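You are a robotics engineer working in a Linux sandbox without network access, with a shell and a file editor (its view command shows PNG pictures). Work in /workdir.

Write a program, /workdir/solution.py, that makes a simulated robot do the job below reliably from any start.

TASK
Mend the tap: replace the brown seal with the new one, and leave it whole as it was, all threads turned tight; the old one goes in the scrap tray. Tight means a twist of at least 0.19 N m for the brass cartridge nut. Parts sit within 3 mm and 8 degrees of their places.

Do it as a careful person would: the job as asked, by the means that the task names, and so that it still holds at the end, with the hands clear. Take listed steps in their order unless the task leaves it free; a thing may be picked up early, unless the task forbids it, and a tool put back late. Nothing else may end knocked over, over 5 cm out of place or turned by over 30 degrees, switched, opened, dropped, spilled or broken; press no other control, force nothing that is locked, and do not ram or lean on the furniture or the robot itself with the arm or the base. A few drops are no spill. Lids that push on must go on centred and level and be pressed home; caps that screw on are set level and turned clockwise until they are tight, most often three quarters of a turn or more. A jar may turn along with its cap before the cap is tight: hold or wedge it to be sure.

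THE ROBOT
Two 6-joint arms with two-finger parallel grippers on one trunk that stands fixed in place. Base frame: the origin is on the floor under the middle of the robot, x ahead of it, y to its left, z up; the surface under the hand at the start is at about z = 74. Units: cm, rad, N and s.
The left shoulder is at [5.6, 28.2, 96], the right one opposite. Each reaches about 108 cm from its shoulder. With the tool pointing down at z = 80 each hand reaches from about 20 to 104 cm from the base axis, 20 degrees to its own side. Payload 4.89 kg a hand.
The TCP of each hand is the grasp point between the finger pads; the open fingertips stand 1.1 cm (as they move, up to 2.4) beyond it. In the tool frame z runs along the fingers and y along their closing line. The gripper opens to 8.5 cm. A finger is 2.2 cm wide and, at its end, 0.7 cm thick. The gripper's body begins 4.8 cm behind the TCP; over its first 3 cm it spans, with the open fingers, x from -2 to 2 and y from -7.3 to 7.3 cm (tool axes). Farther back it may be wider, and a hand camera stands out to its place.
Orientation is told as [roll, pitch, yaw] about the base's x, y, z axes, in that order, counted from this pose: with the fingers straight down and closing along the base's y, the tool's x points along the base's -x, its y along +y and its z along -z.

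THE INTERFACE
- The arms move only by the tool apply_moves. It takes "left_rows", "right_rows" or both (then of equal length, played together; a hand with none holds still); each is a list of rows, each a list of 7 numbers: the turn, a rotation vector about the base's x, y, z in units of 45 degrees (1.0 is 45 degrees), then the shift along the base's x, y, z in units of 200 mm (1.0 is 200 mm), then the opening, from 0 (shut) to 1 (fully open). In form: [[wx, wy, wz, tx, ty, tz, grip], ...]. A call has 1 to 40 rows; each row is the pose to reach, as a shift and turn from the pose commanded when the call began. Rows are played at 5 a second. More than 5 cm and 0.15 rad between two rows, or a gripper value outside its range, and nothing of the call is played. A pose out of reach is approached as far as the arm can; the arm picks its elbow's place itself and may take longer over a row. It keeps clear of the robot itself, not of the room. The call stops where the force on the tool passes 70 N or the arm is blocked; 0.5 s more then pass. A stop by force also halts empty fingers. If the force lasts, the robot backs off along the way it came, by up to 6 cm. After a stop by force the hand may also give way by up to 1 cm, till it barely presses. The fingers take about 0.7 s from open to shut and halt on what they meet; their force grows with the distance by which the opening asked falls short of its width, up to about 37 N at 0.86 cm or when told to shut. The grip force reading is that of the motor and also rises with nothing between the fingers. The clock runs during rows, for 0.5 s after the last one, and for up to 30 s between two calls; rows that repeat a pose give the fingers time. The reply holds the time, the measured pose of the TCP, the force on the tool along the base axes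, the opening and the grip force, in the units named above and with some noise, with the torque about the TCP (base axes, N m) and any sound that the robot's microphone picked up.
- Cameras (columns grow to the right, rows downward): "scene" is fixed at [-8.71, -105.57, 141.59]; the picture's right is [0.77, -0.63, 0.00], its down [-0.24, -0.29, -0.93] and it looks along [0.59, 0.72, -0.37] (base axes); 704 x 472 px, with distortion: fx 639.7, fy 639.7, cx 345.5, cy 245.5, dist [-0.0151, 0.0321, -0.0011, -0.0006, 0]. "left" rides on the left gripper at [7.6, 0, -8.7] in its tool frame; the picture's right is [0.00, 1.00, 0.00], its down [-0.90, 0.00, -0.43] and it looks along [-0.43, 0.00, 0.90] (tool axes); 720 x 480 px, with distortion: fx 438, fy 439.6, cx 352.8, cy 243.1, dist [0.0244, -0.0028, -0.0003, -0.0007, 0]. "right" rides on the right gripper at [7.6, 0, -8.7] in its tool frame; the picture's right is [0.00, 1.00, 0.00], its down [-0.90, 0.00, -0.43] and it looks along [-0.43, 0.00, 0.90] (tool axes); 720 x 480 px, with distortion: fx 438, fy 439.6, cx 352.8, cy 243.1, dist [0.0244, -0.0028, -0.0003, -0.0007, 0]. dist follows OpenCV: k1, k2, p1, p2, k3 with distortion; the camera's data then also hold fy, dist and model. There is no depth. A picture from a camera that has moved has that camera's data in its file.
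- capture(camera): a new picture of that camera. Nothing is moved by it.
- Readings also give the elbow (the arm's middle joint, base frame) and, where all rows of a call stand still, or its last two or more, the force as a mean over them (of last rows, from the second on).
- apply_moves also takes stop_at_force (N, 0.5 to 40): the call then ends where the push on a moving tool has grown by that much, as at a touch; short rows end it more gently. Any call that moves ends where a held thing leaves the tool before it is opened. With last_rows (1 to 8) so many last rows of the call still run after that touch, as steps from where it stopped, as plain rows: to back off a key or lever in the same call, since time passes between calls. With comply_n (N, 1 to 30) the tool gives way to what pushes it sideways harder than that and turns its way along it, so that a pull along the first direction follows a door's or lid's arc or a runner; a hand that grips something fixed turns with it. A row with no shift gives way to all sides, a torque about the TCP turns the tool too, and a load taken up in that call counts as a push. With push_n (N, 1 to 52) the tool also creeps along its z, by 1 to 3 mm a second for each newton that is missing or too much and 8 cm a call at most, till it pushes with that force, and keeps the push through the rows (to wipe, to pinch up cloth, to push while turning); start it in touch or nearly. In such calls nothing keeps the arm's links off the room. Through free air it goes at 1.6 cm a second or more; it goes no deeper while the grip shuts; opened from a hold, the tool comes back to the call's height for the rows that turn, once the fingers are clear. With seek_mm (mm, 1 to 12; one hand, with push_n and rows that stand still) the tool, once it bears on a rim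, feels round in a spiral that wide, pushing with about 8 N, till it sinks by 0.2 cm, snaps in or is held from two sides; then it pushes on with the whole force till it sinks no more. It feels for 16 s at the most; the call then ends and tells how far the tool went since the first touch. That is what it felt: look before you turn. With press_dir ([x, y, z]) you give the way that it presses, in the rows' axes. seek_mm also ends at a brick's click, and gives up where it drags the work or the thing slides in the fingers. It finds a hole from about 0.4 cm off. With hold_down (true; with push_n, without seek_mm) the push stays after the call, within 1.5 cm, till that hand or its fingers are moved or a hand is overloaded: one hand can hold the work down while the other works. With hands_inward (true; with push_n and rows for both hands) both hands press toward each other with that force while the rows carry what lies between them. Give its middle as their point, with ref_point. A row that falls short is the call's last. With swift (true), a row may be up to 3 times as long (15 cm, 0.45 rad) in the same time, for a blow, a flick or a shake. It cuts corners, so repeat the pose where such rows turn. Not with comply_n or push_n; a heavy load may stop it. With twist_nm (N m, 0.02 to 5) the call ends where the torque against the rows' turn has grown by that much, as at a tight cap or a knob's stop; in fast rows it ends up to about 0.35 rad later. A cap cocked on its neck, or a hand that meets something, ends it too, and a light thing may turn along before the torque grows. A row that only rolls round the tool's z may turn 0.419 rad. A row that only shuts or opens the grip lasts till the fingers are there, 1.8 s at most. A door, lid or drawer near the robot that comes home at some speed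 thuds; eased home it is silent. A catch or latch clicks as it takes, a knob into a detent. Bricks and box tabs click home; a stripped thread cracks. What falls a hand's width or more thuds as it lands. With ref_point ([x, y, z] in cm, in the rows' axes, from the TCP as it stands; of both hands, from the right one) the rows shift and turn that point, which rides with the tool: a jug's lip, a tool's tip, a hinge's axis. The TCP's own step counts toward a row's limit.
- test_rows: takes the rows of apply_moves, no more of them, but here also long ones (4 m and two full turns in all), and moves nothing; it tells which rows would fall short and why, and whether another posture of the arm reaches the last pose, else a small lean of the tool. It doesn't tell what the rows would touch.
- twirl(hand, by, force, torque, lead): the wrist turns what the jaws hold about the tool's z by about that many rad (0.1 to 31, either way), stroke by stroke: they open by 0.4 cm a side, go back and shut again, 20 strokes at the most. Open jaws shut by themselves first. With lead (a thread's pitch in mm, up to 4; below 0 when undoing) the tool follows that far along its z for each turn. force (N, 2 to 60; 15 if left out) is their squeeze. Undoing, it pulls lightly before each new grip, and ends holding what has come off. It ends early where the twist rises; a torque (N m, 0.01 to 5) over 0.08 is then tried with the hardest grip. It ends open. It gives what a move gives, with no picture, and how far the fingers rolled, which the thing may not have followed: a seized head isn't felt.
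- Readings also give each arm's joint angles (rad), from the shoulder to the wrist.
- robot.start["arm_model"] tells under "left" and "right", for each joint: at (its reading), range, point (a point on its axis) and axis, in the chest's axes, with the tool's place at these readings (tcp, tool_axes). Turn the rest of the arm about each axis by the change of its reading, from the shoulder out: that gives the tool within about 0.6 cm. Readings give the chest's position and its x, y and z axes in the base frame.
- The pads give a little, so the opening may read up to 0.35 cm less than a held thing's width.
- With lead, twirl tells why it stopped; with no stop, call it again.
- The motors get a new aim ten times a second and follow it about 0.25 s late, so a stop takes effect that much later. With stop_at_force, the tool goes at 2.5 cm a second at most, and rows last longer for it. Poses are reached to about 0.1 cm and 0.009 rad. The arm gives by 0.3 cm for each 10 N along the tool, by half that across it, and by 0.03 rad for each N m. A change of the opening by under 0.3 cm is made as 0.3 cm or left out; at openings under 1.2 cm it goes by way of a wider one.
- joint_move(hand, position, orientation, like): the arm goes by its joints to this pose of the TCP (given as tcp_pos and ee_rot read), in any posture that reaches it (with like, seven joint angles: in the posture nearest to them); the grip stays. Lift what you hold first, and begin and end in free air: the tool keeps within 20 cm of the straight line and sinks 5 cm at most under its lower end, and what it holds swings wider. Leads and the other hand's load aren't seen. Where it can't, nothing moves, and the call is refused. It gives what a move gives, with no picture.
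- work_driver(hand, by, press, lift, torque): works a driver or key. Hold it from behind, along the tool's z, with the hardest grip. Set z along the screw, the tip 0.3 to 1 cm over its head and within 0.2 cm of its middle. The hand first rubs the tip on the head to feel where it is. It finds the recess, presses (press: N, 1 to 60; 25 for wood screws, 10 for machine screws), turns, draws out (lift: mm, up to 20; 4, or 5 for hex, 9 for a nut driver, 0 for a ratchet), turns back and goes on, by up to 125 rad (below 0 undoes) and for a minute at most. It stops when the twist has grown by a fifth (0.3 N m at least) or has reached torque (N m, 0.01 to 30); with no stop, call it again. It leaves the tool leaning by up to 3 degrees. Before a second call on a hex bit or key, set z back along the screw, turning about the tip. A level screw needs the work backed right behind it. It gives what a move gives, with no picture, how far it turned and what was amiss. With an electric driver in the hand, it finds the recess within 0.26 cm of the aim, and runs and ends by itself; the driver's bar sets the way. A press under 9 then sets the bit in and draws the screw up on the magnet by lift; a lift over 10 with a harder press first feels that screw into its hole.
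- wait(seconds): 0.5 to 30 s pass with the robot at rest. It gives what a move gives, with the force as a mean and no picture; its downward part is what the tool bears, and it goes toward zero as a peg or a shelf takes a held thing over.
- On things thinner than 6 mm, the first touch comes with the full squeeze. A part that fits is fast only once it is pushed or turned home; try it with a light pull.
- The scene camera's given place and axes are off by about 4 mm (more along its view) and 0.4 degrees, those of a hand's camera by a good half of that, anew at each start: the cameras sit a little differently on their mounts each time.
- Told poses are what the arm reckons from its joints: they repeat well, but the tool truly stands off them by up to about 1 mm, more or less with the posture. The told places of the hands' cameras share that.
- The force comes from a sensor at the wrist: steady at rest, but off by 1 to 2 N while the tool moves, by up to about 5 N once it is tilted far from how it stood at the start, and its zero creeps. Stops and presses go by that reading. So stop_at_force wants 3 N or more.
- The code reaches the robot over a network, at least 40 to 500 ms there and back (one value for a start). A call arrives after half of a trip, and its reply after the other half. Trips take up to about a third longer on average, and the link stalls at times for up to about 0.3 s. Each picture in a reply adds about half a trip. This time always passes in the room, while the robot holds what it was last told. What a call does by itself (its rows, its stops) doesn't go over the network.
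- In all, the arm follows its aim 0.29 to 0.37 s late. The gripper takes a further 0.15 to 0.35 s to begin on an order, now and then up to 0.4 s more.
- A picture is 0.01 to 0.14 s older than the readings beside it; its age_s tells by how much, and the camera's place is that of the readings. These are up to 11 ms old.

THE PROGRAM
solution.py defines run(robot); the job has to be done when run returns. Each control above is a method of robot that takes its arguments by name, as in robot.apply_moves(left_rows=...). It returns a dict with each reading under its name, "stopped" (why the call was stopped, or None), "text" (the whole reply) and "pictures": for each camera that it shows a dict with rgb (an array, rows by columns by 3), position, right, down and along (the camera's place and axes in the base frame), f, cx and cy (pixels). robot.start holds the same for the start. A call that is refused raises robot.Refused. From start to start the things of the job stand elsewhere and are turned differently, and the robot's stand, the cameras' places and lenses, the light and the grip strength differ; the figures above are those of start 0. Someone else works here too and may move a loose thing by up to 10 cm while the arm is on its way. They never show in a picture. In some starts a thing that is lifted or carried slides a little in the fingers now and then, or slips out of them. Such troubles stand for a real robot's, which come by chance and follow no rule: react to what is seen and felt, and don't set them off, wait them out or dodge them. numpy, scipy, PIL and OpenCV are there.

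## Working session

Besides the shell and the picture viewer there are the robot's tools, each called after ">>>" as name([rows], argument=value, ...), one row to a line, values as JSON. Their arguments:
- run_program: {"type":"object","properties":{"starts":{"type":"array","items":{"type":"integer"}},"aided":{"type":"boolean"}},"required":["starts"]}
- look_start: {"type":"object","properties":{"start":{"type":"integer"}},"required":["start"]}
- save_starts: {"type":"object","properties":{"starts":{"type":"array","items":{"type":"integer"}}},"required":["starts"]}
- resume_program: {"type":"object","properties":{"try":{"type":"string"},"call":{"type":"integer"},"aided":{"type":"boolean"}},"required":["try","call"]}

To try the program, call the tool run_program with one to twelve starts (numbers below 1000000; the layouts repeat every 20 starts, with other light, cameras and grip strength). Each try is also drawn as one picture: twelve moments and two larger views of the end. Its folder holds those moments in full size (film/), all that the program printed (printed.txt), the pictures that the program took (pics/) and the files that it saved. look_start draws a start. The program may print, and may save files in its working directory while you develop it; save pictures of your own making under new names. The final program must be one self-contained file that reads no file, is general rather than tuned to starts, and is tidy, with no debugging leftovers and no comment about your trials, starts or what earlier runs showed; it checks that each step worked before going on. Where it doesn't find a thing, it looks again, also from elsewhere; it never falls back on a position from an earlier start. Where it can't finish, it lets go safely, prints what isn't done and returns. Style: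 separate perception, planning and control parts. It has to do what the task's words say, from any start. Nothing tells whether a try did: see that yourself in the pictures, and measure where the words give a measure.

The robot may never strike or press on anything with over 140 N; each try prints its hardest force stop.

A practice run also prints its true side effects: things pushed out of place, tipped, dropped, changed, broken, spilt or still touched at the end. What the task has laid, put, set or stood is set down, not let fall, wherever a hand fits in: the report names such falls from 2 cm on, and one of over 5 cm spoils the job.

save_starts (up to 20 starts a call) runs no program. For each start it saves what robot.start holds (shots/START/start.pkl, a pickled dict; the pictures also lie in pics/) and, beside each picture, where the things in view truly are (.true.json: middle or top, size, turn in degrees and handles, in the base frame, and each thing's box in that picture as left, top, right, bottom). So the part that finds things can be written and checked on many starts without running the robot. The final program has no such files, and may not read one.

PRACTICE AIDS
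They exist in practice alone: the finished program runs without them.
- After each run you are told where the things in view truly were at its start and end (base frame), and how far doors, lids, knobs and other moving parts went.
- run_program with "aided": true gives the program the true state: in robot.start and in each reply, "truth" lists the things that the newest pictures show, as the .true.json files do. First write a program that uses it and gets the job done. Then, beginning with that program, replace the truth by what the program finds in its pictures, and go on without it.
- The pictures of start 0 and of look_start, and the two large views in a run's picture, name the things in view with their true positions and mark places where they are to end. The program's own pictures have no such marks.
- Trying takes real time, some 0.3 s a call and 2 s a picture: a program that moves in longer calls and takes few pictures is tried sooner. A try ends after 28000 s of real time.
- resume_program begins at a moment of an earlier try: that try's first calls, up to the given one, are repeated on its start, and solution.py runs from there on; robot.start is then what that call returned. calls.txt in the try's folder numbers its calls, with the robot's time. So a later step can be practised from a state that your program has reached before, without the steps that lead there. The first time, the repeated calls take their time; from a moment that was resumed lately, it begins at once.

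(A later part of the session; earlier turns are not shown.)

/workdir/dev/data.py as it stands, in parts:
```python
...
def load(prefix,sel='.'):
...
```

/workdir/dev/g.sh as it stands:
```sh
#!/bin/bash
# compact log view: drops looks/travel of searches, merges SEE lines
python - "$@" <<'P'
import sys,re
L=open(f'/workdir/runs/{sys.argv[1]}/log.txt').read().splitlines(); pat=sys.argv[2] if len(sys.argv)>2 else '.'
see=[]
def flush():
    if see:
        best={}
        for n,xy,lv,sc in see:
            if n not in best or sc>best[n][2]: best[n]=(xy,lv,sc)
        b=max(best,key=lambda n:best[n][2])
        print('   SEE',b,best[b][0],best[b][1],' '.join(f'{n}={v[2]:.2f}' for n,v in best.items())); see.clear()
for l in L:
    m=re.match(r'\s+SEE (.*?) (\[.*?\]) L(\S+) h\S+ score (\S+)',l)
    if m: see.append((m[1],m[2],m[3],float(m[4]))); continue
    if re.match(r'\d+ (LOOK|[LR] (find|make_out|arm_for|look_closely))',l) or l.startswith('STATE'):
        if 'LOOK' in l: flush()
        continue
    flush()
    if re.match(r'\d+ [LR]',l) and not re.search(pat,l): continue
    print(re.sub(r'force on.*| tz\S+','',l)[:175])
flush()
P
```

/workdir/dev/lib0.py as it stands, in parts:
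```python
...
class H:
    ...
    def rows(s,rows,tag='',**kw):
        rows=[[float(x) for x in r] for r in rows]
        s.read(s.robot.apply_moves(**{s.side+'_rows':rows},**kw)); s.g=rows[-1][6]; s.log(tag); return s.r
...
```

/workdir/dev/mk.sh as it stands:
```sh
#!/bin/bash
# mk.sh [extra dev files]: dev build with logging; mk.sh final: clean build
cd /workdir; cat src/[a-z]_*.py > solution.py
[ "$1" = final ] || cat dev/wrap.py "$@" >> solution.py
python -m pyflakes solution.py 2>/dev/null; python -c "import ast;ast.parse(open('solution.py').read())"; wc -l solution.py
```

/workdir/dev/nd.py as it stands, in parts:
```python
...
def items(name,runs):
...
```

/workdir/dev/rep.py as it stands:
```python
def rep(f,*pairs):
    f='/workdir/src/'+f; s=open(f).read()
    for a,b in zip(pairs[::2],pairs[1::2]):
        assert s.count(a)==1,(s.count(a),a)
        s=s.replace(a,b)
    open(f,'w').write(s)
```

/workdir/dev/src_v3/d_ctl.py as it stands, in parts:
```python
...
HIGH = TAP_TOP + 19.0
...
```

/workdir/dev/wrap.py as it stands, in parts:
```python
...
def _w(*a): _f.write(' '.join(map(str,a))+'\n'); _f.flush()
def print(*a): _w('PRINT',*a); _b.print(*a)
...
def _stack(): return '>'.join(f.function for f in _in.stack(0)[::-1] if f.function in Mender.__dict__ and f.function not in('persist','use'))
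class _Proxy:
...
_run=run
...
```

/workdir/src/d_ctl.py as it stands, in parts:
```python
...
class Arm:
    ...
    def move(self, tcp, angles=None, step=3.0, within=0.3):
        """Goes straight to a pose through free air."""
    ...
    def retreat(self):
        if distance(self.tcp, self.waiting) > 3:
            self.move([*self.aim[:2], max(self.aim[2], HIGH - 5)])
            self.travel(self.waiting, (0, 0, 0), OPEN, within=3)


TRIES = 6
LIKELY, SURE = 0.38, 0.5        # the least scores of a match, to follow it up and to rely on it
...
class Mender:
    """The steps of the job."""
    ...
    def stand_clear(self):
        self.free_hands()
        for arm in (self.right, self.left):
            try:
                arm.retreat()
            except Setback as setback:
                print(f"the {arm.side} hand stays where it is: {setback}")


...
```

```bash
cd /workdir; cat > /tmp/e.py <<'P'
import sys; sys.path.insert(0,'dev')
from rep import rep
rep('d_ctl.py','TRIES = 6','TRIES = 8','''            try:
                arm.retreat()
            except Setback as setback:
                print(f"the {arm.side} hand stays where it is: {setback}")''','''            try:
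                arm.move([*arm.aim[:2], max(arm.aim[2], HIGH)])
            except Setback as setback:
                print(f"The {arm.side} hand stays where it is: {setback}.")''')
P
python /tmp/e.py; cat > dev/inj.py <<'P'

# ---- dev fault injection: lets go of the load now and then
import os as _os, re as _re, random as _rnd
_m=_re.search(r'start(\d+)',_os.getcwd()); _w('CWD',_os.getcwd())
_P=_P if '_P' in globals() else {}
class _Drop:
    def __init__(s,r):
        s.r=r; s.start=r.start; s.Refused=r.Refused; s.step=None; s.todo=None; s.width={}
        s.rng=_rnd.Random(repr([r.start[k] for k in ('left_tcp_pos','right_tcp_pos')])+repr(r.start['pictures']['scene']['position'])+_SALT)
    def capture(s,**k): return s.r.capture(**k)
    def apply_moves(s,**k):
        side='left' if 'left_rows' in k else 'right'; arm=_ST.get(side); rows=k[side+'_rows']
        if _ST.get('step')!=s.step:
            s.step=_ST.get('step'); p=next((v for n,v in _PROB.items() if n in s.step),0)
            s.todo=s.rng.uniform(1,_SPAN) if s.rng.random()<p else None
        if s.todo is not None and arm.load and not _re.search('grip_nut|unscrew|screw_down|snug|feel_axis',_stack()):
            path=np.linalg.norm(np.array(rows)[:,3:6],axis=1)*20
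            if path[-1]>s.todo:
                j=int(np.argmax(path>s.todo)); s.todo=None; wide=min(arm.load.width+1.5,8.5)/8.5
                k[side+'_rows']=[r if i<j else [*r[:6],wide] for i,r in enumerate(rows)]
                k[side+'_rows']=(k[side+'_rows']+[k[side+'_rows'][-1]]*3)[:40]
                _b.print('  [drop]',s.step,_stack().split('>')[-1],(arm.aim+np.array(rows[j][3:6])*20).round().tolist()); _w('PRINT [drop]',(arm.aim+np.array(rows[j][3:6])*20).round().tolist())
            else: s.todo-=path[-1]
        return s.r.apply_moves(**k)
_p0=Mender.persist
def _p1(self,name,step): _ST['step']=name; return _p0(self,name,step)
Mender.persist=_p1
def run(robot): _run(_Proxy(_Drop(robot)))
P
cat > /tmp/cfg.py <<'P'
_SALT='a'; _SPAN=60; _PROB={'seal':0.9,'off':0.25,'back':0.25}
P
dev/mk.sh /tmp/cfg.py dev/inj.py
```

```text
1310 solution.py
```

>>> run_program(starts=[0,1,2,3,4,5,6,7,8,9,10,14], aided=true)

```text
start 0: the program ran to its end; ended at 1048 s after 463 calls; force stops 0; side effects: tap old seal was dropped, not set down; picture: runs/059_start0/film.png
truly, at the start (base frame, cm): new seal middle [73.6, -24.3, 75.7], turned -114.0 degrees; chrome spout middle [65.0, 7.6, 81.0], turned -140.0 degrees; white bearing ring middle [68.0, 4.0, 83.2], turned -90.0 degrees; chrome dome middle [68.0, 4.0, 85.4], turned -90.0 degrees; tap lever middle [64.7, 4.0, 88.7], turned -90.0 degrees; brown seal middle [68.0, 4.0, 79.0], turned -90.0 degrees; scrap tray top [71.0, 34.0, 74.4], turned -90.0 degrees; scrap tray middle [71.0, 34.0, 75.2], turned -90.0 degrees; seal rest middle [73.6, -24.3, 74.7], turned -114.0 degrees
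truly, at the end (base frame, cm): new seal middle [67.9, 4.0, 79.0], turned -89.0 degrees; chrome spout middle [65.4, 7.8, 81.0], turned -146.0 degrees; white bearing ring middle [68.0, 4.0, 83.2], turned -92.0 degrees; chrome dome middle [68.0, 4.0, 85.3], turned -89.0 degrees; tap lever middle [64.7, 4.1, 88.7], turned -91.0 degrees; brown seal middle [71.1, 30.3, 74.7], turned -90.0 degrees; scrap tray top [71.0, 34.0, 74.4], turned -90.0 degrees; flow meter middle [61.2, 60.9, 79.3], turned -90.0 degrees; flow meter middle [61.2, 67.5, 79.3], turned -90.0 degrees; brass air vent middle [67.6, 60.9, 79.1], turned -90.0 degrees; flow meter middle [61.2, 74.1, 79.3], turned -90.0 degrees; brass air vent middle [67.6, 67.5, 79.1], turned -90.0 degrees
  [drop] put the old seal in the scrap tray carry_seal_off [71.0, 28.0, 95.0]
Trying again to put the old seal in the scrap tray: it slipped out of the fingers.
  [drop] fit the new seal fit_new_seal [73.0, -25.0, 89.0]
Trying again to fit the new seal: it slipped out of the fingers.
  [drop] put back the lever put_on [62.0, 3.0, 95.0]
Trying again to put back the lever: it slipped out of the fingers.
Trying again to put back the lever: it slipped out of the fingers.
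Trying again to put back the lever: it slipped out of the fingers.
Trying again to put back the lever: it slipped out of the fingers.
The tap is mended and the old seal lies in the scrap tray.

start 1: the program ran to its end; ended at 588 s after 246 calls; force stops 0; side effects: tap old seal was dropped, not set down; picture: runs/059_start1/film.png
truly, at the start (base frame, cm): new seal middle [65.6, -23.4, 75.7], turned -105.0 degrees; chrome spout middle [65.0, -2.4, 81.0], turned -140.0 degrees; white bearing ring middle [68.0, -6.0, 83.2], turned -90.0 degrees; chrome dome middle [68.0, -6.0, 85.4], turned -90.0 degrees; tap lever middle [64.7, -6.0, 88.7], turned -90.0 degrees; brown seal middle [68.0, -6.0, 79.0], turned -90.0 degrees; scrap tray top [71.0, 24.0, 74.4], turned -90.0 degrees; seal rest middle [65.6, -23.4, 74.7], turned -105.0 degrees
truly, at the end (base frame, cm): chrome spout middle [53.1, 7.6, 75.7], turned -141.0 degrees; white bearing ring middle [55.0, -7.0, 74.3], turned -90.0 degrees; chrome dome middle [40.0, 13.1, 75.8], turned -89.0 degrees; blue cartridge middle [68.0, -6.0, 86.0], turned -90.0 degrees; brass cartridge nut middle [44.0, 2.1, 75.5], turned -102.0 degrees; tap lever middle [40.7, -8.8, 75.3], turned -90.0 degrees; brown seal middle [68.9, 4.1, 74.3], turned -89.0 degrees; scrap tray top [71.0, 24.0, 74.4], turned -90.0 degrees; flow meter middle [61.2, 50.9, 79.3], turned -90.0 degrees; scrap tray middle [71.0, 24.0, 75.2], turned -90.0 degrees; brass air vent middle [67.6, 57.5, 79.1], turned -90.0 degrees; brass air vent middle [67.6, 50.9, 79.1], turned -90.0 degrees; seal rest middle [65.6, -23.4, 74.7], turned -105.0 degrees
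  [drop] put the old seal in the scrap tray carry_seal_off [69.0, 4.0, 95.0]
Trying again to put the old seal in the scrap tray: it slipped out of the fingers.
Trying again to put the old seal in the scrap tray: it slipped out of the fingers.
Trying again to put the old seal in the scrap tray: it slipped out of the fingers.
Trying again to put the old seal in the scrap tray: the fingers did not find it.
Trying again to put the old seal in the scrap tray: the fingers did not find it.
Trying again to put the old seal in the scrap tray: the fingers did not find it.
Trying again to put the old seal in the scrap tray: the fingers did not find it.
Trying again to put the old seal in the scrap tray: it slipped out of the fingers.
Stopped: too many setbacks. Not done: put the old seal in the scrap tray; fit the new seal; put back the spout; put back the bearing ring; put back the nut; put back the dome; put back the lever.

start 2: the program ran to its end; ended at 619 s after 236 calls; force stops 8, the hardest at 77 N; side effects: tap old seal was dropped, not set down; picture: runs/059_start2/film.png
truly, at the start (base frame, cm): new seal middle [58.6, -19.0, 75.7], turned -89.0 degrees; chrome spout middle [65.0, 2.6, 81.0], turned -140.0 degrees; white bearing ring middle [68.0, -1.0, 83.2], turned -90.0 degrees; chrome dome middle [68.0, -1.0, 85.4], turned -90.0 degrees; tap lever middle [64.7, -1.0, 88.7], turned -90.0 degrees; brown seal middle [68.0, -1.0, 79.0], turned -90.0 degrees; scrap tray top [71.0, 29.0, 74.4], turned -90.0 degrees; seal rest middle [58.6, -19.0, 74.7], turned -89.0 degrees
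truly, at the end (base frame, cm): new seal middle [68.0, -1.0, 79.7], turned -91.0 degrees; chrome spout middle [53.1, 12.6, 75.7], turned -140.0 degrees; white bearing ring middle [55.0, -1.9, 74.3], turned -90.0 degrees; chrome dome middle [40.0, 18.0, 75.8], turned -90.0 degrees; blue cartridge middle [68.0, -1.0, 86.0], turned -90.0 degrees; brass cartridge nut middle [44.0, 7.1, 75.5], turned 150.0 degrees; tap lever middle [40.7, -3.9, 75.3], turned -91.0 degrees; brown seal middle [71.0, 28.9, 74.7], turned -91.0 degrees; scrap tray top [71.0, 29.0, 74.4], turned -90.0 degrees; seal rest middle [58.6, -18.9, 74.7], turned -88.0 degrees; tap leaflet middle [88.3, -24.7, 87.3], turned -104.0 degrees; scrap tray middle [71.0, 29.0, 75.2], turned -90.0 degrees; flow meter middle [61.2, 55.9, 79.3], turned -90.0 degrees; flow meter middle [61.2, 62.5, 79.3], turned -90.0 degrees; brass air vent middle [67.6, 55.9, 79.1], turned -90.0 degrees; brass air vent middle [67.6, 62.5, 79.1], turned -90.0 degrees
Trying again to take off the nut: it slipped out of the fingers.
Trying again to take off the nut: it slipped out of the fingers.
  [drop] put the old seal in the scrap tray carry_seal_off [71.0, 29.0, 95.0]
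Trying again to put the old seal in the scrap tray: it slipped out of the fingers.
  [drop] fit the new seal lower [68.0, -2.0, 86.0]
Trying again to fit the new seal: it slipped out of the fingers.
Trying again to fit the new seal: the right arm was stopped on its way.
Trying again to fit the new seal: the right arm was stopped on its way.
Trying again to fit the new seal: the right arm was stopped on its way.
Trying again to fit the new seal: the right arm was stopped on its way.
Trying again to fit the new seal: the right arm was stopped on its way.
Trying again to fit the new seal: the right arm was stopped on its way.
Trying again to fit the new seal: the right arm was stopped on its way.
Stopped: too many setbacks. Not done: fit the new seal; put back the spout; put back the bearing ring; put back the nut; put back the dome; put back the lever.
The right hand stays where it is: the right arm was stopped on its way.

start 3: the program ran to its end; ended at 1046 s after 441 calls; force stops 0; side effects: none; picture: runs/059_start3/film.png
truly, at the start (base frame, cm): new seal middle [53.5, -27.1, 75.7], turned -123.0 degrees; chrome spout middle [60.0, 2.6, 81.0], turned -140.0 degrees; white bearing ring middle [63.0, -1.0, 83.2], turned -90.0 degrees; chrome dome middle [63.0, -1.0, 85.4], turned -90.0 degrees; tap lever middle [59.7, -1.0, 88.7], turned -90.0 degrees; brown seal middle [63.0, -1.0, 79.0], turned -90.0 degrees; scrap tray top [66.0, 29.0, 74.4], turned -90.0 degrees; seal rest middle [53.5, -27.1, 74.7], turned -123.0 degrees; scrap tray middle [66.0, 29.0, 75.2], turned -90.0 degrees; tap leaflet middle [88.0, -25.1, 87.3], turned -80.0 degrees
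truly, at the end (base frame, cm): new seal middle [63.0, -1.0, 79.0], turned -30.0 degrees; chrome spout middle [60.1, 2.6, 81.0], turned -142.0 degrees; white bearing ring middle [63.0, -1.0, 83.2], turned -91.0 degrees; chrome dome middle [63.0, -1.0, 85.3], turned -81.0 degrees; tap lever middle [59.7, -1.0, 88.7], turned -90.0 degrees; brown seal middle [66.3, 27.8, 74.7], turned -91.0 degrees; scrap tray top [66.0, 29.0, 74.4], turned -90.0 degrees; flow meter middle [56.2, 55.9, 79.3], turned -90.0 degrees; flow meter middle [56.2, 62.5, 79.3], turned -90.0 degrees; flow meter middle [56.2, 69.1, 79.3], turned -90.0 degrees; brass air vent middle [62.6, 55.9, 79.1], turned -90.0 degrees; brass air vent middle [62.6, 62.5, 79.1], turned -90.0 degrees; flow meter middle [62.6, 69.1, 79.3], turned -90.0 degrees; tap leaflet middle [88.0, -25.1, 87.3], turned -80.0 degrees; parts block middle [62.5, 62.5, 75.3], turned -90.0 degrees; dial thermometer middle [69.2, 58.5, 77.8], turned -90.0 degrees
  [drop] take off the dome lay_down [40.0, 15.0, 95.0]
Trying again to take off the dome: it slipped out of the fingers.
  [drop] fit the new seal fit_new_seal [62.0, -4.0, 95.0]
Trying again to fit the new seal: it slipped out of the fingers.
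  [drop] put back the dome put_on [35.0, 18.0, 86.0]
Trying again to put back the dome: it slipped out of the fingers.
  [drop] put back the lever put_on [39.0, -4.0, 90.0]
Trying again to put back the lever: it slipped out of the fingers.
The tap is mended and the old seal lies in the scrap tray.

start 4: the program ran to its end; ended at 1068 s after 443 calls; force stops 0; side effects: none; picture: runs/059_start4/film.png
truly, at the start (base frame, cm): new seal middle [72.3, -26.9, 75.7], turned -111.0 degrees; chrome spout middle [65.0, -2.4, 81.0], turned -140.0 degrees; white bearing ring middle [68.0, -5.9, 83.2], turned -90.0 degrees; chrome dome middle [68.0, -6.0, 85.4], turned -90.0 degrees; tap lever middle [64.7, -6.0, 88.7], turned -90.0 degrees; brown seal middle [68.0, -6.0, 79.0], turned -90.0 degrees; scrap tray top [71.0, 24.0, 74.4], turned -90.0 degrees; scrap tray middle [71.0, 24.0, 75.2], turned -90.0 degrees; seal rest middle [72.3, -26.9, 74.7], turned -111.0 degrees
truly, at the end (base frame, cm): new seal middle [68.0, -6.0, 79.0], turned -89.0 degrees; chrome spout middle [65.1, -2.4, 81.0], turned -141.0 degrees; white bearing ring middle [68.0, -6.0, 83.2], turned -107.0 degrees; chrome dome middle [68.0, -6.0, 85.3], turned -90.0 degrees; tap lever middle [64.7, -6.0, 88.7], turned -90.0 degrees; brown seal middle [71.0, 23.1, 74.7], turned -89.0 degrees; scrap tray top [71.1, 24.0, 74.4], turned -90.0 degrees; flow meter middle [61.2, 57.5, 79.3], turned -90.0 degrees; flow meter middle [61.2, 50.9, 79.3], turned -90.0 degrees; seal rest middle [72.4, -26.8, 74.7], turned -111.0 degrees; brass air vent middle [67.6, 57.5, 79.1], turned -90.0 degrees; brass air vent middle [67.6, 50.9, 79.1], turned -90.0 degrees
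  [drop] take off the lever lift_off [68.0, -6.0, 95.0]
Trying again to take off the lever: it slipped out of the fingers.
Trying again to take off the lever: it still lies the wrong way up.
  [drop] take off the nut lay_down [44.0, 2.0, 93.0]
Trying again to take off the nut: it slipped out of the fingers.
  [drop] take off the bearing ring lay_down [60.0, -7.0, 95.0]
Trying again to take off the bearing ring: it slipped out of the fingers.
Trying again to take off the bearing ring: it slipped out of the fingers.
  [drop] fit the new seal pick_new_seal [72.0, -28.0, 78.0]
Trying again to fit the new seal: it slipped out of the fingers.
The tap is mended and the old seal lies in the scrap tray.

start 5: the program ran to its end; ended at 913 s after 375 calls; force stops 0; side effects: none; picture: runs/059_start5/film.png
truly, at the start (base frame, cm): new seal middle [57.0, -24.3, 75.7], turned -86.0 degrees; chrome spout middle [65.0, -2.4, 81.0], turned -140.0 degrees; white bearing ring middle [68.0, -6.0, 83.2], turned -90.0 degrees; chrome dome middle [68.0, -6.0, 85.4], turned -90.0 degrees; tap lever middle [64.7, -6.0, 88.7], turned -90.0 degrees; brown seal middle [68.0, -6.0, 79.0], turned -90.0 degrees; scrap tray top [71.0, 24.0, 74.4], turned -90.0 degrees; seal rest middle [57.0, -24.3, 74.7], turned -86.0 degrees; tap leaflet middle [87.3, -31.6, 87.3], turned -101.0 degrees; scrap tray middle [71.0, 24.0, 75.2], turned -90.0 degrees
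truly, at the end (base frame, cm): new seal middle [68.0, -6.1, 79.0], turned -86.0 degrees; chrome spout middle [65.1, -2.4, 81.0], turned -141.0 degrees; chrome dome middle [68.0, -6.0, 85.3], turned -90.0 degrees; tap lever middle [64.7, -6.0, 88.7], turned -90.0 degrees; brown seal middle [71.0, 22.7, 74.7], turned -89.0 degrees; scrap tray top [71.0, 24.0, 74.4], turned -90.0 degrees; flow meter middle [61.2, 57.5, 79.3], turned -90.0 degrees; flow meter middle [61.2, 50.9, 79.3], turned -90.0 degrees; flow meter middle [61.2, 64.1, 79.3], turned -90.0 degrees; seal rest middle [56.9, -24.2, 74.7], turned -86.0 degrees; tap leaflet middle [87.3, -31.6, 87.3], turned -101.0 degrees; brass air vent middle [67.6, 57.5, 79.1], turned -90.0 degrees; brass air vent middle [67.6, 50.9, 79.1], turned -90.0 degrees; flow meter middle [67.6, 64.1, 79.3], turned -90.0 degrees
  [drop] take off the lever lay_down [49.0, -8.0, 95.0]
Trying again to take off the lever: it slipped out of the fingers.
  [drop] take off the nut lay_down [44.0, 2.0, 89.0]
Trying again to take off the nut: it slipped out of the fingers.
  [drop] fit the new seal fit_new_seal [57.0, -25.0, 89.0]
Trying again to fit the new seal: it slipped out of the fingers.
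The tap is mended and the old seal lies in the scrap tray.

start 6: the program ran to its end; ended at 933 s after 435 calls; force stops 0; side effects: tap old seal was dropped, not set down; picture: runs/059_start6/film.png
truly, at the start (base frame, cm): new seal middle [59.0, -25.1, 75.7], turned -51.0 degrees; chrome spout middle [70.0, -7.4, 81.0], turned -140.0 degrees; white bearing ring middle [73.0, -10.9, 83.2], turned -90.0 degrees; chrome dome middle [73.0, -11.0, 85.4], turned -90.0 degrees; tap lever middle [69.7, -11.0, 88.7], turned -90.0 degrees; brown seal middle [73.0, -11.0, 79.0], turned -90.0 degrees; scrap tray top [76.0, 19.0, 74.4], turned -90.0 degrees; seal rest middle [59.0, -25.1, 74.7], turned -51.0 degrees
truly, at the end (base frame, cm): new seal middle [73.0, -11.0, 79.0], turned -94.0 degrees; chrome spout middle [70.1, -7.4, 81.0], turned -141.0 degrees; white bearing ring middle [73.0, -11.0, 83.2], turned -91.0 degrees; chrome dome middle [73.0, -11.0, 85.4], turned 155.0 degrees; blue cartridge middle [73.0, -11.0, 86.0], turned -90.0 degrees; tap lever middle [69.7, -10.9, 88.7], turned -91.0 degrees; brown seal middle [76.6, 17.8, 74.7], turned -89.0 degrees; scrap tray top [76.0, 19.0, 74.4], turned -90.0 degrees; seal rest middle [59.1, -24.8, 74.7], turned -52.0 degrees; flow meter middle [66.2, 45.9, 79.3], turned -90.0 degrees
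  [drop] take off the dome lay_down [66.0, -6.0, 95.0]
Trying again to take off the dome: it slipped out of the fingers.
  [drop] put the old seal in the scrap tray carry_seal_off [77.0, 19.0, 86.0]
Trying again to put the old seal in the scrap tray: it slipped out of the fingers.
  [drop] fit the new seal fit_new_seal [73.0, -12.0, 93.0]
Trying again to fit the new seal: it slipped out of the fingers.
Trying again to put back the nut: the fingers did not find it.
The tap is mended and the old seal lies in the scrap tray.

start 7: the program ran to its end; ended at 647 s after 260 calls; force stops 8, the hardest at 95 N; side effects: tap old seal was dropped, not set down; picture: runs/059_start7/film.png
truly, at the start (base frame, cm): new seal middle [61.0, -12.2, 75.7], turned -58.0 degrees; chrome spout middle [65.0, 12.6, 81.0], turned -140.0 degrees; white bearing ring middle [68.0, 9.0, 83.2], turned -90.0 degrees; chrome dome middle [68.0, 9.0, 85.4], turned -90.0 degrees; tap lever middle [64.7, 9.0, 88.7], turned -90.0 degrees; brown seal middle [68.0, 9.0, 79.0], turned -90.0 degrees; scrap tray top [71.0, 39.0, 74.4], turned -90.0 degrees; scrap tray middle [71.0, 39.0, 75.2], turned -90.0 degrees; flow meter middle [61.2, 65.9, 79.3], turned -90.0 degrees; brass air vent middle [67.6, 65.9, 79.1], turned -90.0 degrees; seal rest middle [61.0, -12.2, 74.7], turned -58.0 degrees
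truly, at the end (base frame, cm): new seal middle [67.9, 9.0, 78.9], turned -90.0 degrees; chrome spout middle [53.0, 22.6, 75.7], turned -140.0 degrees; white bearing ring middle [55.0, 8.0, 74.3], turned -89.0 degrees; chrome dome middle [40.0, 27.9, 75.8], turned -90.0 degrees; blue cartridge middle [68.0, 9.0, 86.0], turned -90.0 degrees; brass cartridge nut middle [44.0, 17.0, 75.5], turned -61.0 degrees; tap lever middle [40.9, 5.5, 75.3], turned -82.0 degrees; brown seal middle [70.8, 34.9, 74.7], turned -90.0 degrees; scrap tray top [71.0, 39.0, 74.4], turned -90.0 degrees; seal rest middle [60.9, -12.1, 74.7], turned -58.0 degrees; tap leaflet middle [92.1, -9.8, 87.3], turned -100.0 degrees; scrap tray middle [71.0, 39.0, 75.2], turned -90.0 degrees; flow meter middle [61.2, 65.9, 79.3], turned -90.0 degrees; flow meter middle [61.2, 72.5, 79.3], turned -90.0 degrees; brass air vent middle [67.6, 65.9, 79.1], turned -90.0 degrees
  [drop] take off the lever lay_down [44.0, 6.0, 87.0]
Trying again to take off the lever: it slipped out of the fingers.
  [drop] take off the nut lay_down [50.0, 15.0, 95.0]
Trying again to take off the nut: it slipped out of the fingers.
  [drop] take off the bearing ring lay_down [55.0, 8.0, 76.0]
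Trying again to take off the bearing ring: it slipped out of the fingers.
  [drop] put the old seal in the scrap tray carry_seal_off [71.0, 36.0, 95.0]
Trying again to put the old seal in the scrap tray: it slipped out of the fingers.
  [drop] fit the new seal lower [68.0, 8.0, 83.0]
Trying again to fit the new seal: it slipped out of the fingers.
Trying again to fit the new seal: the right arm was stopped on its way.
Trying again to fit the new seal: the right arm was stopped on its way.
Trying again to fit the new seal: the right arm was stopped on its way.
Trying again to fit the new seal: the right arm was stopped on its way.
Trying again to fit the new seal: the right arm was stopped on its way.
Trying again to fit the new seal: the right arm was stopped on its way.
Trying again to fit the new seal: the right arm was stopped on its way.
Stopped: too many setbacks. Not done: fit the new seal; put back the spout; put back the bearing ring; put back the nut; put back the dome; put back the lever.
The right hand stays where it is: the right arm was stopped on its way.

start 8: the program ran to its end; ended at 954 s after 395 calls; force stops 1, the hardest at 70 N; side effects: tap old seal was dropped, not set down; picture: runs/059_start8/film.png
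truly, at the start (base frame, cm): new seal middle [55.7, -20.5, 75.7], turned -120.0 degrees; chrome spout middle [65.0, 12.6, 81.0], turned -140.0 degrees; white bearing ring middle [68.0, 9.0, 83.2], turned -90.0 degrees; chrome dome middle [68.0, 9.0, 85.4], turned -90.0 degrees; tap lever middle [64.7, 9.0, 88.7], turned -90.0 degrees; brown seal middle [68.0, 9.0, 79.0], turned -90.0 degrees; scrap tray top [71.0, 39.0, 74.4], turned -90.0 degrees; seal rest middle [55.7, -20.5, 74.7], turned -120.0 degrees
truly, at the end (base frame, cm): new seal middle [55.7, -20.5, 75.7], turned -120.0 degrees; chrome spout middle [53.1, 22.6, 75.7], turned -141.0 degrees; white bearing ring middle [55.0, 8.1, 74.3], turned -90.0 degrees; chrome dome middle [39.9, 28.2, 75.8], turned -90.0 degrees; blue cartridge middle [67.9, 9.0, 86.1], turned -90.0 degrees; brass cartridge nut middle [44.0, 17.1, 75.5], turned -100.0 degrees; tap lever middle [40.6, 6.1, 75.3], turned -89.0 degrees; brown seal middle [78.1, 27.4, 74.3], turned -59.0 degrees; scrap tray top [71.0, 39.1, 74.4], turned -90.0 degrees; tap leaflet middle [94.2, -5.6, 87.3], turned -90.0 degrees
  [drop] take off the lever lay_down [57.0, 8.0, 95.0]
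Trying again to take off the lever: it slipped out of the fingers.
Trying again to put the old seal in the scrap tray: the fingers did not find it.
Trying again to put the old seal in the scrap tray: the fingers did not find it.
Trying again to put the old seal in the scrap tray: it is neither on the bench nor on the column.
  [drop] put the old seal in the scrap tray carry_seal_off [69.0, 16.0, 95.0]
Trying again to put the old seal in the scrap tray: it slipped out of the fingers.
Trying again to put the old seal in the scrap tray: it slipped out of the fingers.
Trying again to put the old seal in the scrap tray: the fingers did not find it.
Trying again to put the old seal in the scrap tray: it slipped out of the fingers.
Trying again to put the old seal in the scrap tray: it is neither on the bench nor on the column.
Stopped: too many setbacks. Not done: put the old seal in the scrap tray; fit the new seal; put back the spout; put back the bearing ring; put back the nut; put back the dome; put back the lever.

start 9: the program ran to its end; ended at 698 s after 323 calls; force stops 0; side effects: none; picture: runs/059_start9/film.png
truly, at the start (base frame, cm): new seal middle [66.4, -29.7, 75.7], turned -87.0 degrees; chrome spout middle [60.0, 2.6, 81.0], turned -140.0 degrees; white bearing ring middle [63.0, -1.0, 83.2], turned -90.0 degrees; chrome dome middle [63.0, -1.0, 85.4], turned -90.0 degrees; tap lever middle [59.7, -1.0, 88.7], turned -90.0 degrees; brown seal middle [63.0, -1.0, 79.0], turned -90.0 degrees; scrap tray top [66.0, 29.0, 74.4], turned -90.0 degrees; tap leaflet middle [82.7, -25.7, 87.3], turned -93.0 degrees; seal rest middle [66.4, -29.7, 74.7], turned -87.0 degrees; scrap tray middle [66.0, 29.0, 75.2], turned -90.0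 degrees; flow meter middle [56.2, 55.9, 79.3], turned -90.0 degrees; brass air vent middle [62.6, 55.9, 79.1], turned -90.0 degrees
truly, at the end (base frame, cm): new seal middle [66.4, -29.7, 75.7], turned -87.0 degrees; chrome spout middle [60.0, 2.6, 81.0], turned -140.0 degrees; white bearing ring middle [63.0, -1.0, 83.2], turned -90.0 degrees; chrome dome middle [63.0, -1.0, 85.4], turned -90.0 degrees; blue cartridge middle [63.0, -1.0, 86.0], turned -90.0 degrees; tap lever middle [23.5, -31.9, 75.3], turned -67.0 degrees; brown seal middle [63.0, -1.0, 79.0], turned -90.0 degrees; scrap tray top [66.0, 29.0, 74.4], turned -90.0 degrees; flow meter middle [56.2, 55.9, 79.3], turned -90.0 degrees; flow meter middle [56.2, 62.5, 79.3], turned -90.0 degrees; brass air vent middle [62.6, 55.9, 79.1], turned -90.0 degrees; brass air vent middle [62.6, 62.5, 79.1], turned -90.0 degrees; tap leaflet middle [82.7, -25.7, 87.3], turned -93.0 degrees; parts block middle [62.5, 62.5, 75.3], turned -90.0 degrees; dial thermometer middle [69.2, 58.5, 77.8], turned -90.0 degrees
Trying again to take off the lever: it slipped out of the fingers.
Trying again to take off the lever: it is not on the tap.
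Trying again to take off the lever: it is not on the tap.
Trying again to take off the lever: it is not on the tap.
Trying again to take off the lever: it is not on the tap.
Trying again to take off the lever: it is not on the tap.
Trying again to take off the lever: it is not on the tap.
Trying again to take off the lever: it is not on the tap.
Stopped: too many setbacks. Not done: take off the lever; note how the spout stands; take off the dome; take off the nut; take off the bearing ring; take off the spout; put the old seal in the scrap tray; fit the new seal; put back the spout; put back the bearing ring; put back the nut; put back the dome; put back the lever.

start 10: the program ran to its end; ended at 1055 s after 490 calls; force stops 0; side effects: tap nut was dropped, not set down; tap spout was dropped, not set down; tap lever was dropped, not set down; picture: runs/059_start10/film.png
truly, at the start (base frame, cm): new seal middle [53.3, -14.1, 75.7], turned -93.0 degrees; chrome spout middle [60.0, 7.6, 81.0], turned -140.0 degrees; white bearing ring middle [63.0, 4.0, 83.2], turned -90.0 degrees; chrome dome middle [63.0, 4.0, 85.4], turned -90.0 degrees; tap lever middle [59.7, 4.0, 88.7], turned -90.0 degrees; brown seal middle [63.0, 4.0, 79.0], turned -90.0 degrees; scrap tray top [66.0, 34.0, 74.4], turned -90.0 degrees; seal rest middle [53.3, -14.1, 74.7], turned -93.0 degrees
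truly, at the end (base frame, cm): chrome spout middle [60.1, 7.5, 81.0], turned -141.0 degrees; chrome dome middle [63.0, 4.0, 85.3], turned -90.0 degrees; tap lever middle [59.7, 4.0, 88.7], turned -90.0 degrees; brown seal middle [66.2, 34.1, 74.7], turned -97.0 degrees; scrap tray top [66.0, 34.0, 74.4], turned -90.0 degrees; tap leaflet middle [83.9, -10.1, 87.3], turned -107.0 degrees; flow meter middle [56.2, 60.9, 79.3], turned -90.0 degrees; flow meter middle [56.2, 67.5, 79.3], turned -90.0 degrees; seal rest middle [53.5, -14.0, 74.7], turned -94.0 degrees; brass air vent middle [62.6, 60.9, 79.1], turned -90.0 degrees; brass air vent middle [62.6, 67.5, 79.1], turned -90.0 degrees; flow meter middle [62.6, 74.1, 79.3], turned -90.0 degrees; dial thermometer middle [69.2, 63.5, 77.8], turned -90.0 degrees; parts block middle [62.5, 67.5, 75.3], turned -90.0 degrees
Trying again to take off the lever: it slipped out of the fingers.
  [drop] take off the lever hand_over [53.0, 2.0, 86.0]
Trying again to take off the lever: it slipped out of the fingers.
  [drop] take off the nut lay_down [44.0, 10.0, 95.0]
Trying again to take off the nut: it slipped out of the fingers.
  [drop] take off the spout lay_down [48.0, 18.0, 78.0]
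Trying again to take off the spout: it slipped out of the fingers.
Trying again to put the old seal in the scrap tray: the fingers did not find it.
  [drop] put the old seal in the scrap tray carry_seal_off [66.0, 34.0, 82.0]
Trying again to put the old seal in the scrap tray: it slipped out of the fingers.
  [drop] fit the new seal fit_new_seal [53.0, -15.0, 92.0]
Trying again to fit the new seal: it slipped out of the fingers.
Trying again to put back the nut: it slipped out of the fingers.
The tap is mended and the old seal lies in the scrap tray.

start 14: the program ran to its end; ended at 1288 s after 551 calls; force stops 0; side effects: none; picture: runs/059_start14/film.png
truly, at the start (base frame, cm): new seal middle [55.7, -25.5, 75.7], turned -76.0 degrees; chrome spout middle [65.0, -2.4, 81.0], turned -140.0 degrees; white bearing ring middle [68.0, -6.0, 83.2], turned -90.0 degrees; chrome dome middle [68.0, -6.0, 85.4], turned -90.0 degrees; tap lever middle [64.7, -6.0, 88.7], turned -90.0 degrees; brown seal middle [68.0, -6.0, 79.0], turned -90.0 degrees; scrap tray top [71.0, 24.0, 74.4], turned -90.0 degrees; scrap tray middle [71.0, 24.0, 75.2], turned -90.0 degrees; seal rest middle [55.7, -25.5, 74.7], turned -76.0 degrees
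truly, at the end (base frame, cm): new seal middle [55.7, -25.5, 75.7], turned -76.0 degrees; chrome spout middle [53.9, 8.1, 75.7], turned -152.0 degrees; white bearing ring middle [55.0, -7.0, 74.3], turned -90.0 degrees; chrome dome middle [41.7, 15.6, 75.8], turned -89.0 degrees; blue cartridge middle [67.9, -5.9, 86.1], turned -90.0 degrees; brass cartridge nut middle [44.0, 1.9, 75.5], turned 18.0 degrees; tap lever middle [40.7, -9.0, 75.3], turned -91.0 degrees; brown seal middle [55.8, 16.0, 74.3], turned -96.0 degrees; scrap tray top [71.0, 24.0, 74.4], turned -90.0 degrees; scrap tray middle [71.0, 24.0, 75.2], turned -90.0 degrees; flow meter middle [61.2, 57.5, 79.3], turned -90.0 degrees; flow meter middle [61.2, 50.9, 79.3], turned -90.0 degrees; flow meter middle [61.2, 64.1, 79.3], turned -90.0 degrees; brass air vent middle [67.6, 57.5, 79.1], turned -90.0 degrees; brass air vent middle [67.6, 50.9, 79.1], turned -90.0 degrees; flow meter middle [67.6, 64.1, 79.3], turned -90.0 degrees
  [drop] take off the dome lay_down [66.0, -4.0, 95.0]
Trying again to take off the dome: it slipped out of the fingers.
Trying again to take off the dome: it slipped out of the fingers.
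Trying again to take off the nut: it slipped out of the fingers.
Trying again to take off the nut: the fingers did not find it.
Trying again to take off the nut: the fingers did not find it.
  [drop] take off the spout lay_down [63.0, -0.0, 95.0]
Trying again to take off the spout: it slipped out of the fingers.
Trying again to put the old seal in the scrap tray: the fingers did not find it.
Trying again to put the old seal in the scrap tray: the fingers did not find it.
  [drop] put the old seal in the scrap tray lay_down [71.0, -26.0, 79.0]
Trying again to put the old seal in the scrap tray: it slipped out of the fingers.
Stopped: the old seal does not get into the tray. Not done: put the old seal in the scrap tray; fit the new seal; put back the spout; put back the bearing ring; put back the nut; put back the dome; put back the lever.
```

```bash
cd /workdir; dev/g.sh 059_start8 '.' | sed -n '/STEP put the old seal/,$p' | cut -c1-175 | head -48; echo; dev/g.sh 059_start10 '.' | sed -n '/STEP put the old seal/,$p' | cut -c1-175 | head -14
```

```text
STEP put the old seal in the scrap tray
   SEE scrap tray [70.7, 35.23] 74.0 scrap tray=0.38
   SEE scrap tray [68.98, 34.94] 74.0 scrap tray=0.31
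   SEE scrap tray [70.97, 35.29] 74.0 scrap tray=0.47
   SEE scrap tray [71.1, 38.87] 74.0 scrap tray=0.97
   SEE scrap tray [71.11, 38.75] 74.0 scrap tray=0.96
152 L grip_seal_on_tap 340.5 p[67.98, 9.95, 95.04] e[-0.0, 0.9, 1.57] f[1.2, -1.8, -0.8] a7.5 w7.51 g0.0 [68.0, 9.0, 78.9] T0 Y-180 in[-12.08, -0.01, 10.74]  
153 L grip_seal_on_tap 348.1 p[68.0, 9.99, 78.95] e[-0.0, 0.9, 1.56] f[0.8, -2.0, -0.4] a7.5 w7.51 g0.0 [68.0, 9.0, 78.9] T0 Y-180 in[0.57, -0.0, 0.81]  
154 L grip_seal_on_tap 350.2 p[68.01, 10.0, 78.93] e[-0.0, 0.9, 1.56] f[0.7, -2.3, -0.4] a3.2 w5.27 g40.0 [68.0, 9.0, 79.0] T0 Y-180 in[0.67, 0.01, 0.74]  
155 L carry_seal_off 354.9 p[67.94, 10.01, 87.48] e[-0.0, 0.9, 1.57] f[1.5, -2.5, -0.9] a3.2 w5.27 g40.1 [68.0, 9.0, 87.5] T0 Y-180 in[0.64, -0.06, 0.78]  
156 L carry_seal_off 356.3 p[67.98, 9.99, 94.52] e[-0.0, 0.9, 1.57] f[0.9, -2.2, -0.5] a3.2 w3.13 g4.9 [68.0, 8.8, 93.5] T0 Y-180 in[-0.06, -0.02, 1.57] SR 3  held thing left 
157 L carry_seal_off 357.6 p[67.95, 9.97, 94.99] e[-0.01, 0.9, 1.56] f[0.5, -2.3, -1.0] a3.2 w3.09 g5.4 [68.0, 8.8, 93.9] T0 Y-180 in[-0.13, -0.05, 1.59]  
158 L carry_seal_off 359.0 p[67.95, 9.97, 94.99] e[-0.01, 0.9, 1.56] f[0.8, -2.4, -1.3] a3.2 w3.09 g4.6 [68.0, 8.8, 93.9] T0 Y-180 in[-0.13, -0.05, 1.59]  
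159 L carry_seal_off 360.6 p[67.95, 9.97, 94.99] e[-0.01, 0.9, 1.56] f[0.5, -2.3, -1.0] a3.2 w3.09 g5.6 [68.0, 8.8, 93.9] T0 Y-180 in[-0.13, -0.05, 1.59]  
160 L carry_seal_off 362.6 p[67.95, 9.97, 94.99] e[-0.01, 0.9, 1.56] f[0.7, -2.2, -1.2] a7.3 w7.31 g0.0 [67.9, 9.0, 84.4] T17 Y-175 in[-7.7, 0.11, 7.33]  
PRINT Trying again to put the old seal in the scrap tray: the fingers did not find it.
   SEE scrap tray [71.11, 38.72] 74.0 scrap tray=0.96
   SEE old seal [70.81, 28.26] 74.5 old seal=0.16
   SEE old seal [62.36, 32.33] 74.5 old seal=0.14
   SEE old seal [75.23, 28.33] 74.5 old seal=0.14
   SEE old seal [67.23, 32.37] 74.5 old seal=0.12
   SEE old seal [45.88, 18.46] 74.5 old seal=0.12
   SEE old seal [76.82, 27.81] 74.5 old seal=0.10
   SEE old seal [58.72, -19.75] 74.5 old seal=0.16
   SEE old seal [56.06, -21.36] 74.5 old seal=0.22
   SEE old seal [55.26, -20.13] 74.5 old seal=0.22
191 R scrap_old_seal 439.7 p[35.93, -10.96, 105.02] e[0.0, 0.0, -0.0] f[0.0, 0.0, 0.3] a8.5 w8.53 g0.1 [67.9, 9.0, 84.3] T18 Y-175 in[-31.97, 20.02, 20.66]  
192 R scrap_old_seal 443.8 p[40.03, -55.04, 112.03] e[0.0, 0.0, -0.0] f[0.1, 0.1, -0.2] a8.5 w8.53 g0.0 [67.9, 9.0, 84.3] T18 Y-175 in[-27.74, 64.04, 27.86]  
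193 L grip_seal_on_tap 448.8 p[67.9, 10.0, 95.0] e[-0.0, 0.9, 1.57] f[0.8, -2.4, -1.0] a7.5 w7.51 g0.1 [67.9, 9.0, 84.3] T18 Y-175 in[-7.74, 0.01, 7.46]  
194 L grip_seal_on_tap 454.0 p[68.0, 10.01, 84.82] e[-0.0, 0.9, 1.57] f[0.7, -2.2, -0.6] a7.5 w7.51 g0.2 [67.9, 9.0, 84.3] T18 Y-175 in[0.22, 0.1, 1.11]  
195 L grip_seal_on_tap 456.1 p[67.84, 10.0, 84.82] e[0.0, 0.9, 1.57] f[-3.9, -1.4, -0.9] a3.2 w5.2 g40.1 [67.9, 9.0, 84.3] T18 Y-175 in[0.22, -0.06, 1.11]  
196 L carry_seal_off 457.5 p[67.8, 9.98, 85.2] e[-0.0, 0.9, 1.57] f[1.1, -2.5, -1.1] a3.2 w5.2 g39.9 [67.9, 9.0, 84.7] T18 Y-174 in[0.22, -0.1, 1.08] SR 3  
197 L carry_seal_off 459.1 p[67.97, 10.03, 94.88] e[0.0, 0.9, 1.57] f[0.6, -2.8, -0.5] a3.2 w3.2 g0.0 [68.7, 8.8, 86.6] T36 Y177 in[-5.73, -0.73, 6.1] SR 5  held thing left th
198 L carry_seal_off 460.5 p[67.97, 10.03, 94.87] e[0.0, 0.9, 1.57] f[1.2, -2.8, -0.6] a3.2 w3.2 g0.0 [68.5, 8.8, 86.2] T40 Y174 in[-6.04, -0.55, 6.34]  
199 L carry_seal_off 462.0 p[67.97, 10.03, 94.87] e[0.0, 0.9, 1.57] f[1.5, -3.0, -0.6] a3.2 w3.2 g0.2 [68.5, 8.8, 86.2] T40 Y174 in[-6.04, -0.55, 6.34]  
200 L carry_seal_off 464.0 p[67.97, 10.03, 94.87] e[0.0, 0.9, 1.57] f[1.4, -2.5, -0.7] a7.3 w7.31 g0.0 [68.5, 8.8, 86.2] T40 Y174 in[-6.04, -0.55, 6.34]  
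PRINT Trying again to put the old seal in the scrap tray: the fingers did not find it.
   SEE scrap tray [71.1, 38.78] 74.0 scrap tray=0.97
   SEE old seal [70.8, 28.26] 74.5 old seal=0.14
   SEE old seal [62.37, 31.85] 74.5 old seal=0.15
   SEE old seal [75.21, 28.28] 74.5 old seal=0.13
   SEE old seal [67.24, 32.34] 74.5 old seal=0.13
   SEE old seal [45.91, 18.45] 74.5 old seal=0.11
   SEE old seal [76.89, 28.02] 74.5 old seal=0.12
   SEE old seal [58.73, -19.79] 74.5 old seal=0.17
   SEE old seal [54.94, -19.95] 74.5 old seal=0.21
   SEE old seal [55.31, -20.08] 74.5 old seal=0.24
231 R scrap_old_seal 541.5 p[35.91, -10.97, 105.02] e[0.0, 0.0, -0.0] f[0.6, 0.2, 0.2] a8.5 w8.53 g0.1 [68.5, 8.8, 86.2] T40 Y174 in[-32.59, 19.84, 18.75]  

STEP put the old seal in the scrap tray
   SEE scrap tray [66.16, 33.83] 74.0 scrap tray=0.99
   SEE scrap tray [66.16, 33.85] 74.0 scrap tray=0.99
197 L grip_seal_on_tap 432.2 p[62.95, 4.97, 95.02] e[0.0, 0.9, 1.57] f[-1.3, -1.2, 0.5] a7.5 w7.52 g0.1 [63.0, 4.0, 78.9] T0 Y-180 in[-12.05, -0.08, 10.76]  
198 L grip_seal_on_tap 439.9 p[62.93, 4.97, 78.92] e[0.0, 0.9, 1.57] f[-1.6, -1.7, 0.6] a7.5 w7.52 g0.2 [63.0, 4.0, 78.9] T0 Y-180 in[0.59, -0.07, 0.77]  
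199 L grip_seal_on_tap 441.8 p[62.95, 4.99, 78.95] e[0.0, 0.9, 1.57] f[-0.1, -1.0, 1.3] a3.2 w5.27 g34.9 [62.9, 4.0, 79.1] T3 Y-180 in[0.73, 0.05, 0.68]  
200 L carry_seal_off 444.8 p[63.0, 5.01, 83.29] e[0.0, 0.9, 1.57] f[-1.1, -1.3, 0.8] a3.2 w5.27 g34.9 [63.0, 4.0, 83.4] T3 Y-180 in[0.71, 0.0, 0.72] SR 12  
201 L carry_seal_off 447.0 p[62.9, 4.96, 94.94] e[-0.0, 0.9, 1.57] f[-1.2, -1.5, -0.2] a3.2 w3.11 g0.0 [63.1, 3.8, 84.8] T6 Y-179 in[-7.19, -0.17, 7.24] SR 5  held thing left 
202 L carry_seal_off 448.5 p[62.9, 4.96, 94.95] e[-0.0, 0.9, 1.57] f[-1.4, -1.6, -0.2] a3.2 w3.17 g0.0 [63.1, 3.9, 84.4] T20 Y179 in[-7.58, -0.17, 7.42]  
203 L carry_seal_off 449.8 p[62.9, 4.96, 94.95] e[-0.0, 0.9, 1.57] f[-1.6, -1.6, -0.1] a3.2 w3.17 g0.1 [63.1, 3.9, 84.4] T20 Y179 in[-7.58, -0.17, 7.42]  
204 L carry_seal_off 451.8 p[62.9, 4.96, 94.95] e[-0.0, 0.9, 1.57] f[-1.5, -1.6, -0.3] a7.3 w7.33 g0.1 [63.1, 3.9, 84.4] T20 Y179 in[-7.58, -0.17, 7.42]  
PRINT Trying again to put the old seal in the scrap tray: the fingers did not find it.
   SEE scrap tray [66.17, 33.84] 74.0 scrap tray=0.99
   SEE old seal [53.8, -15.43] 74.5 old seal=0.22
```

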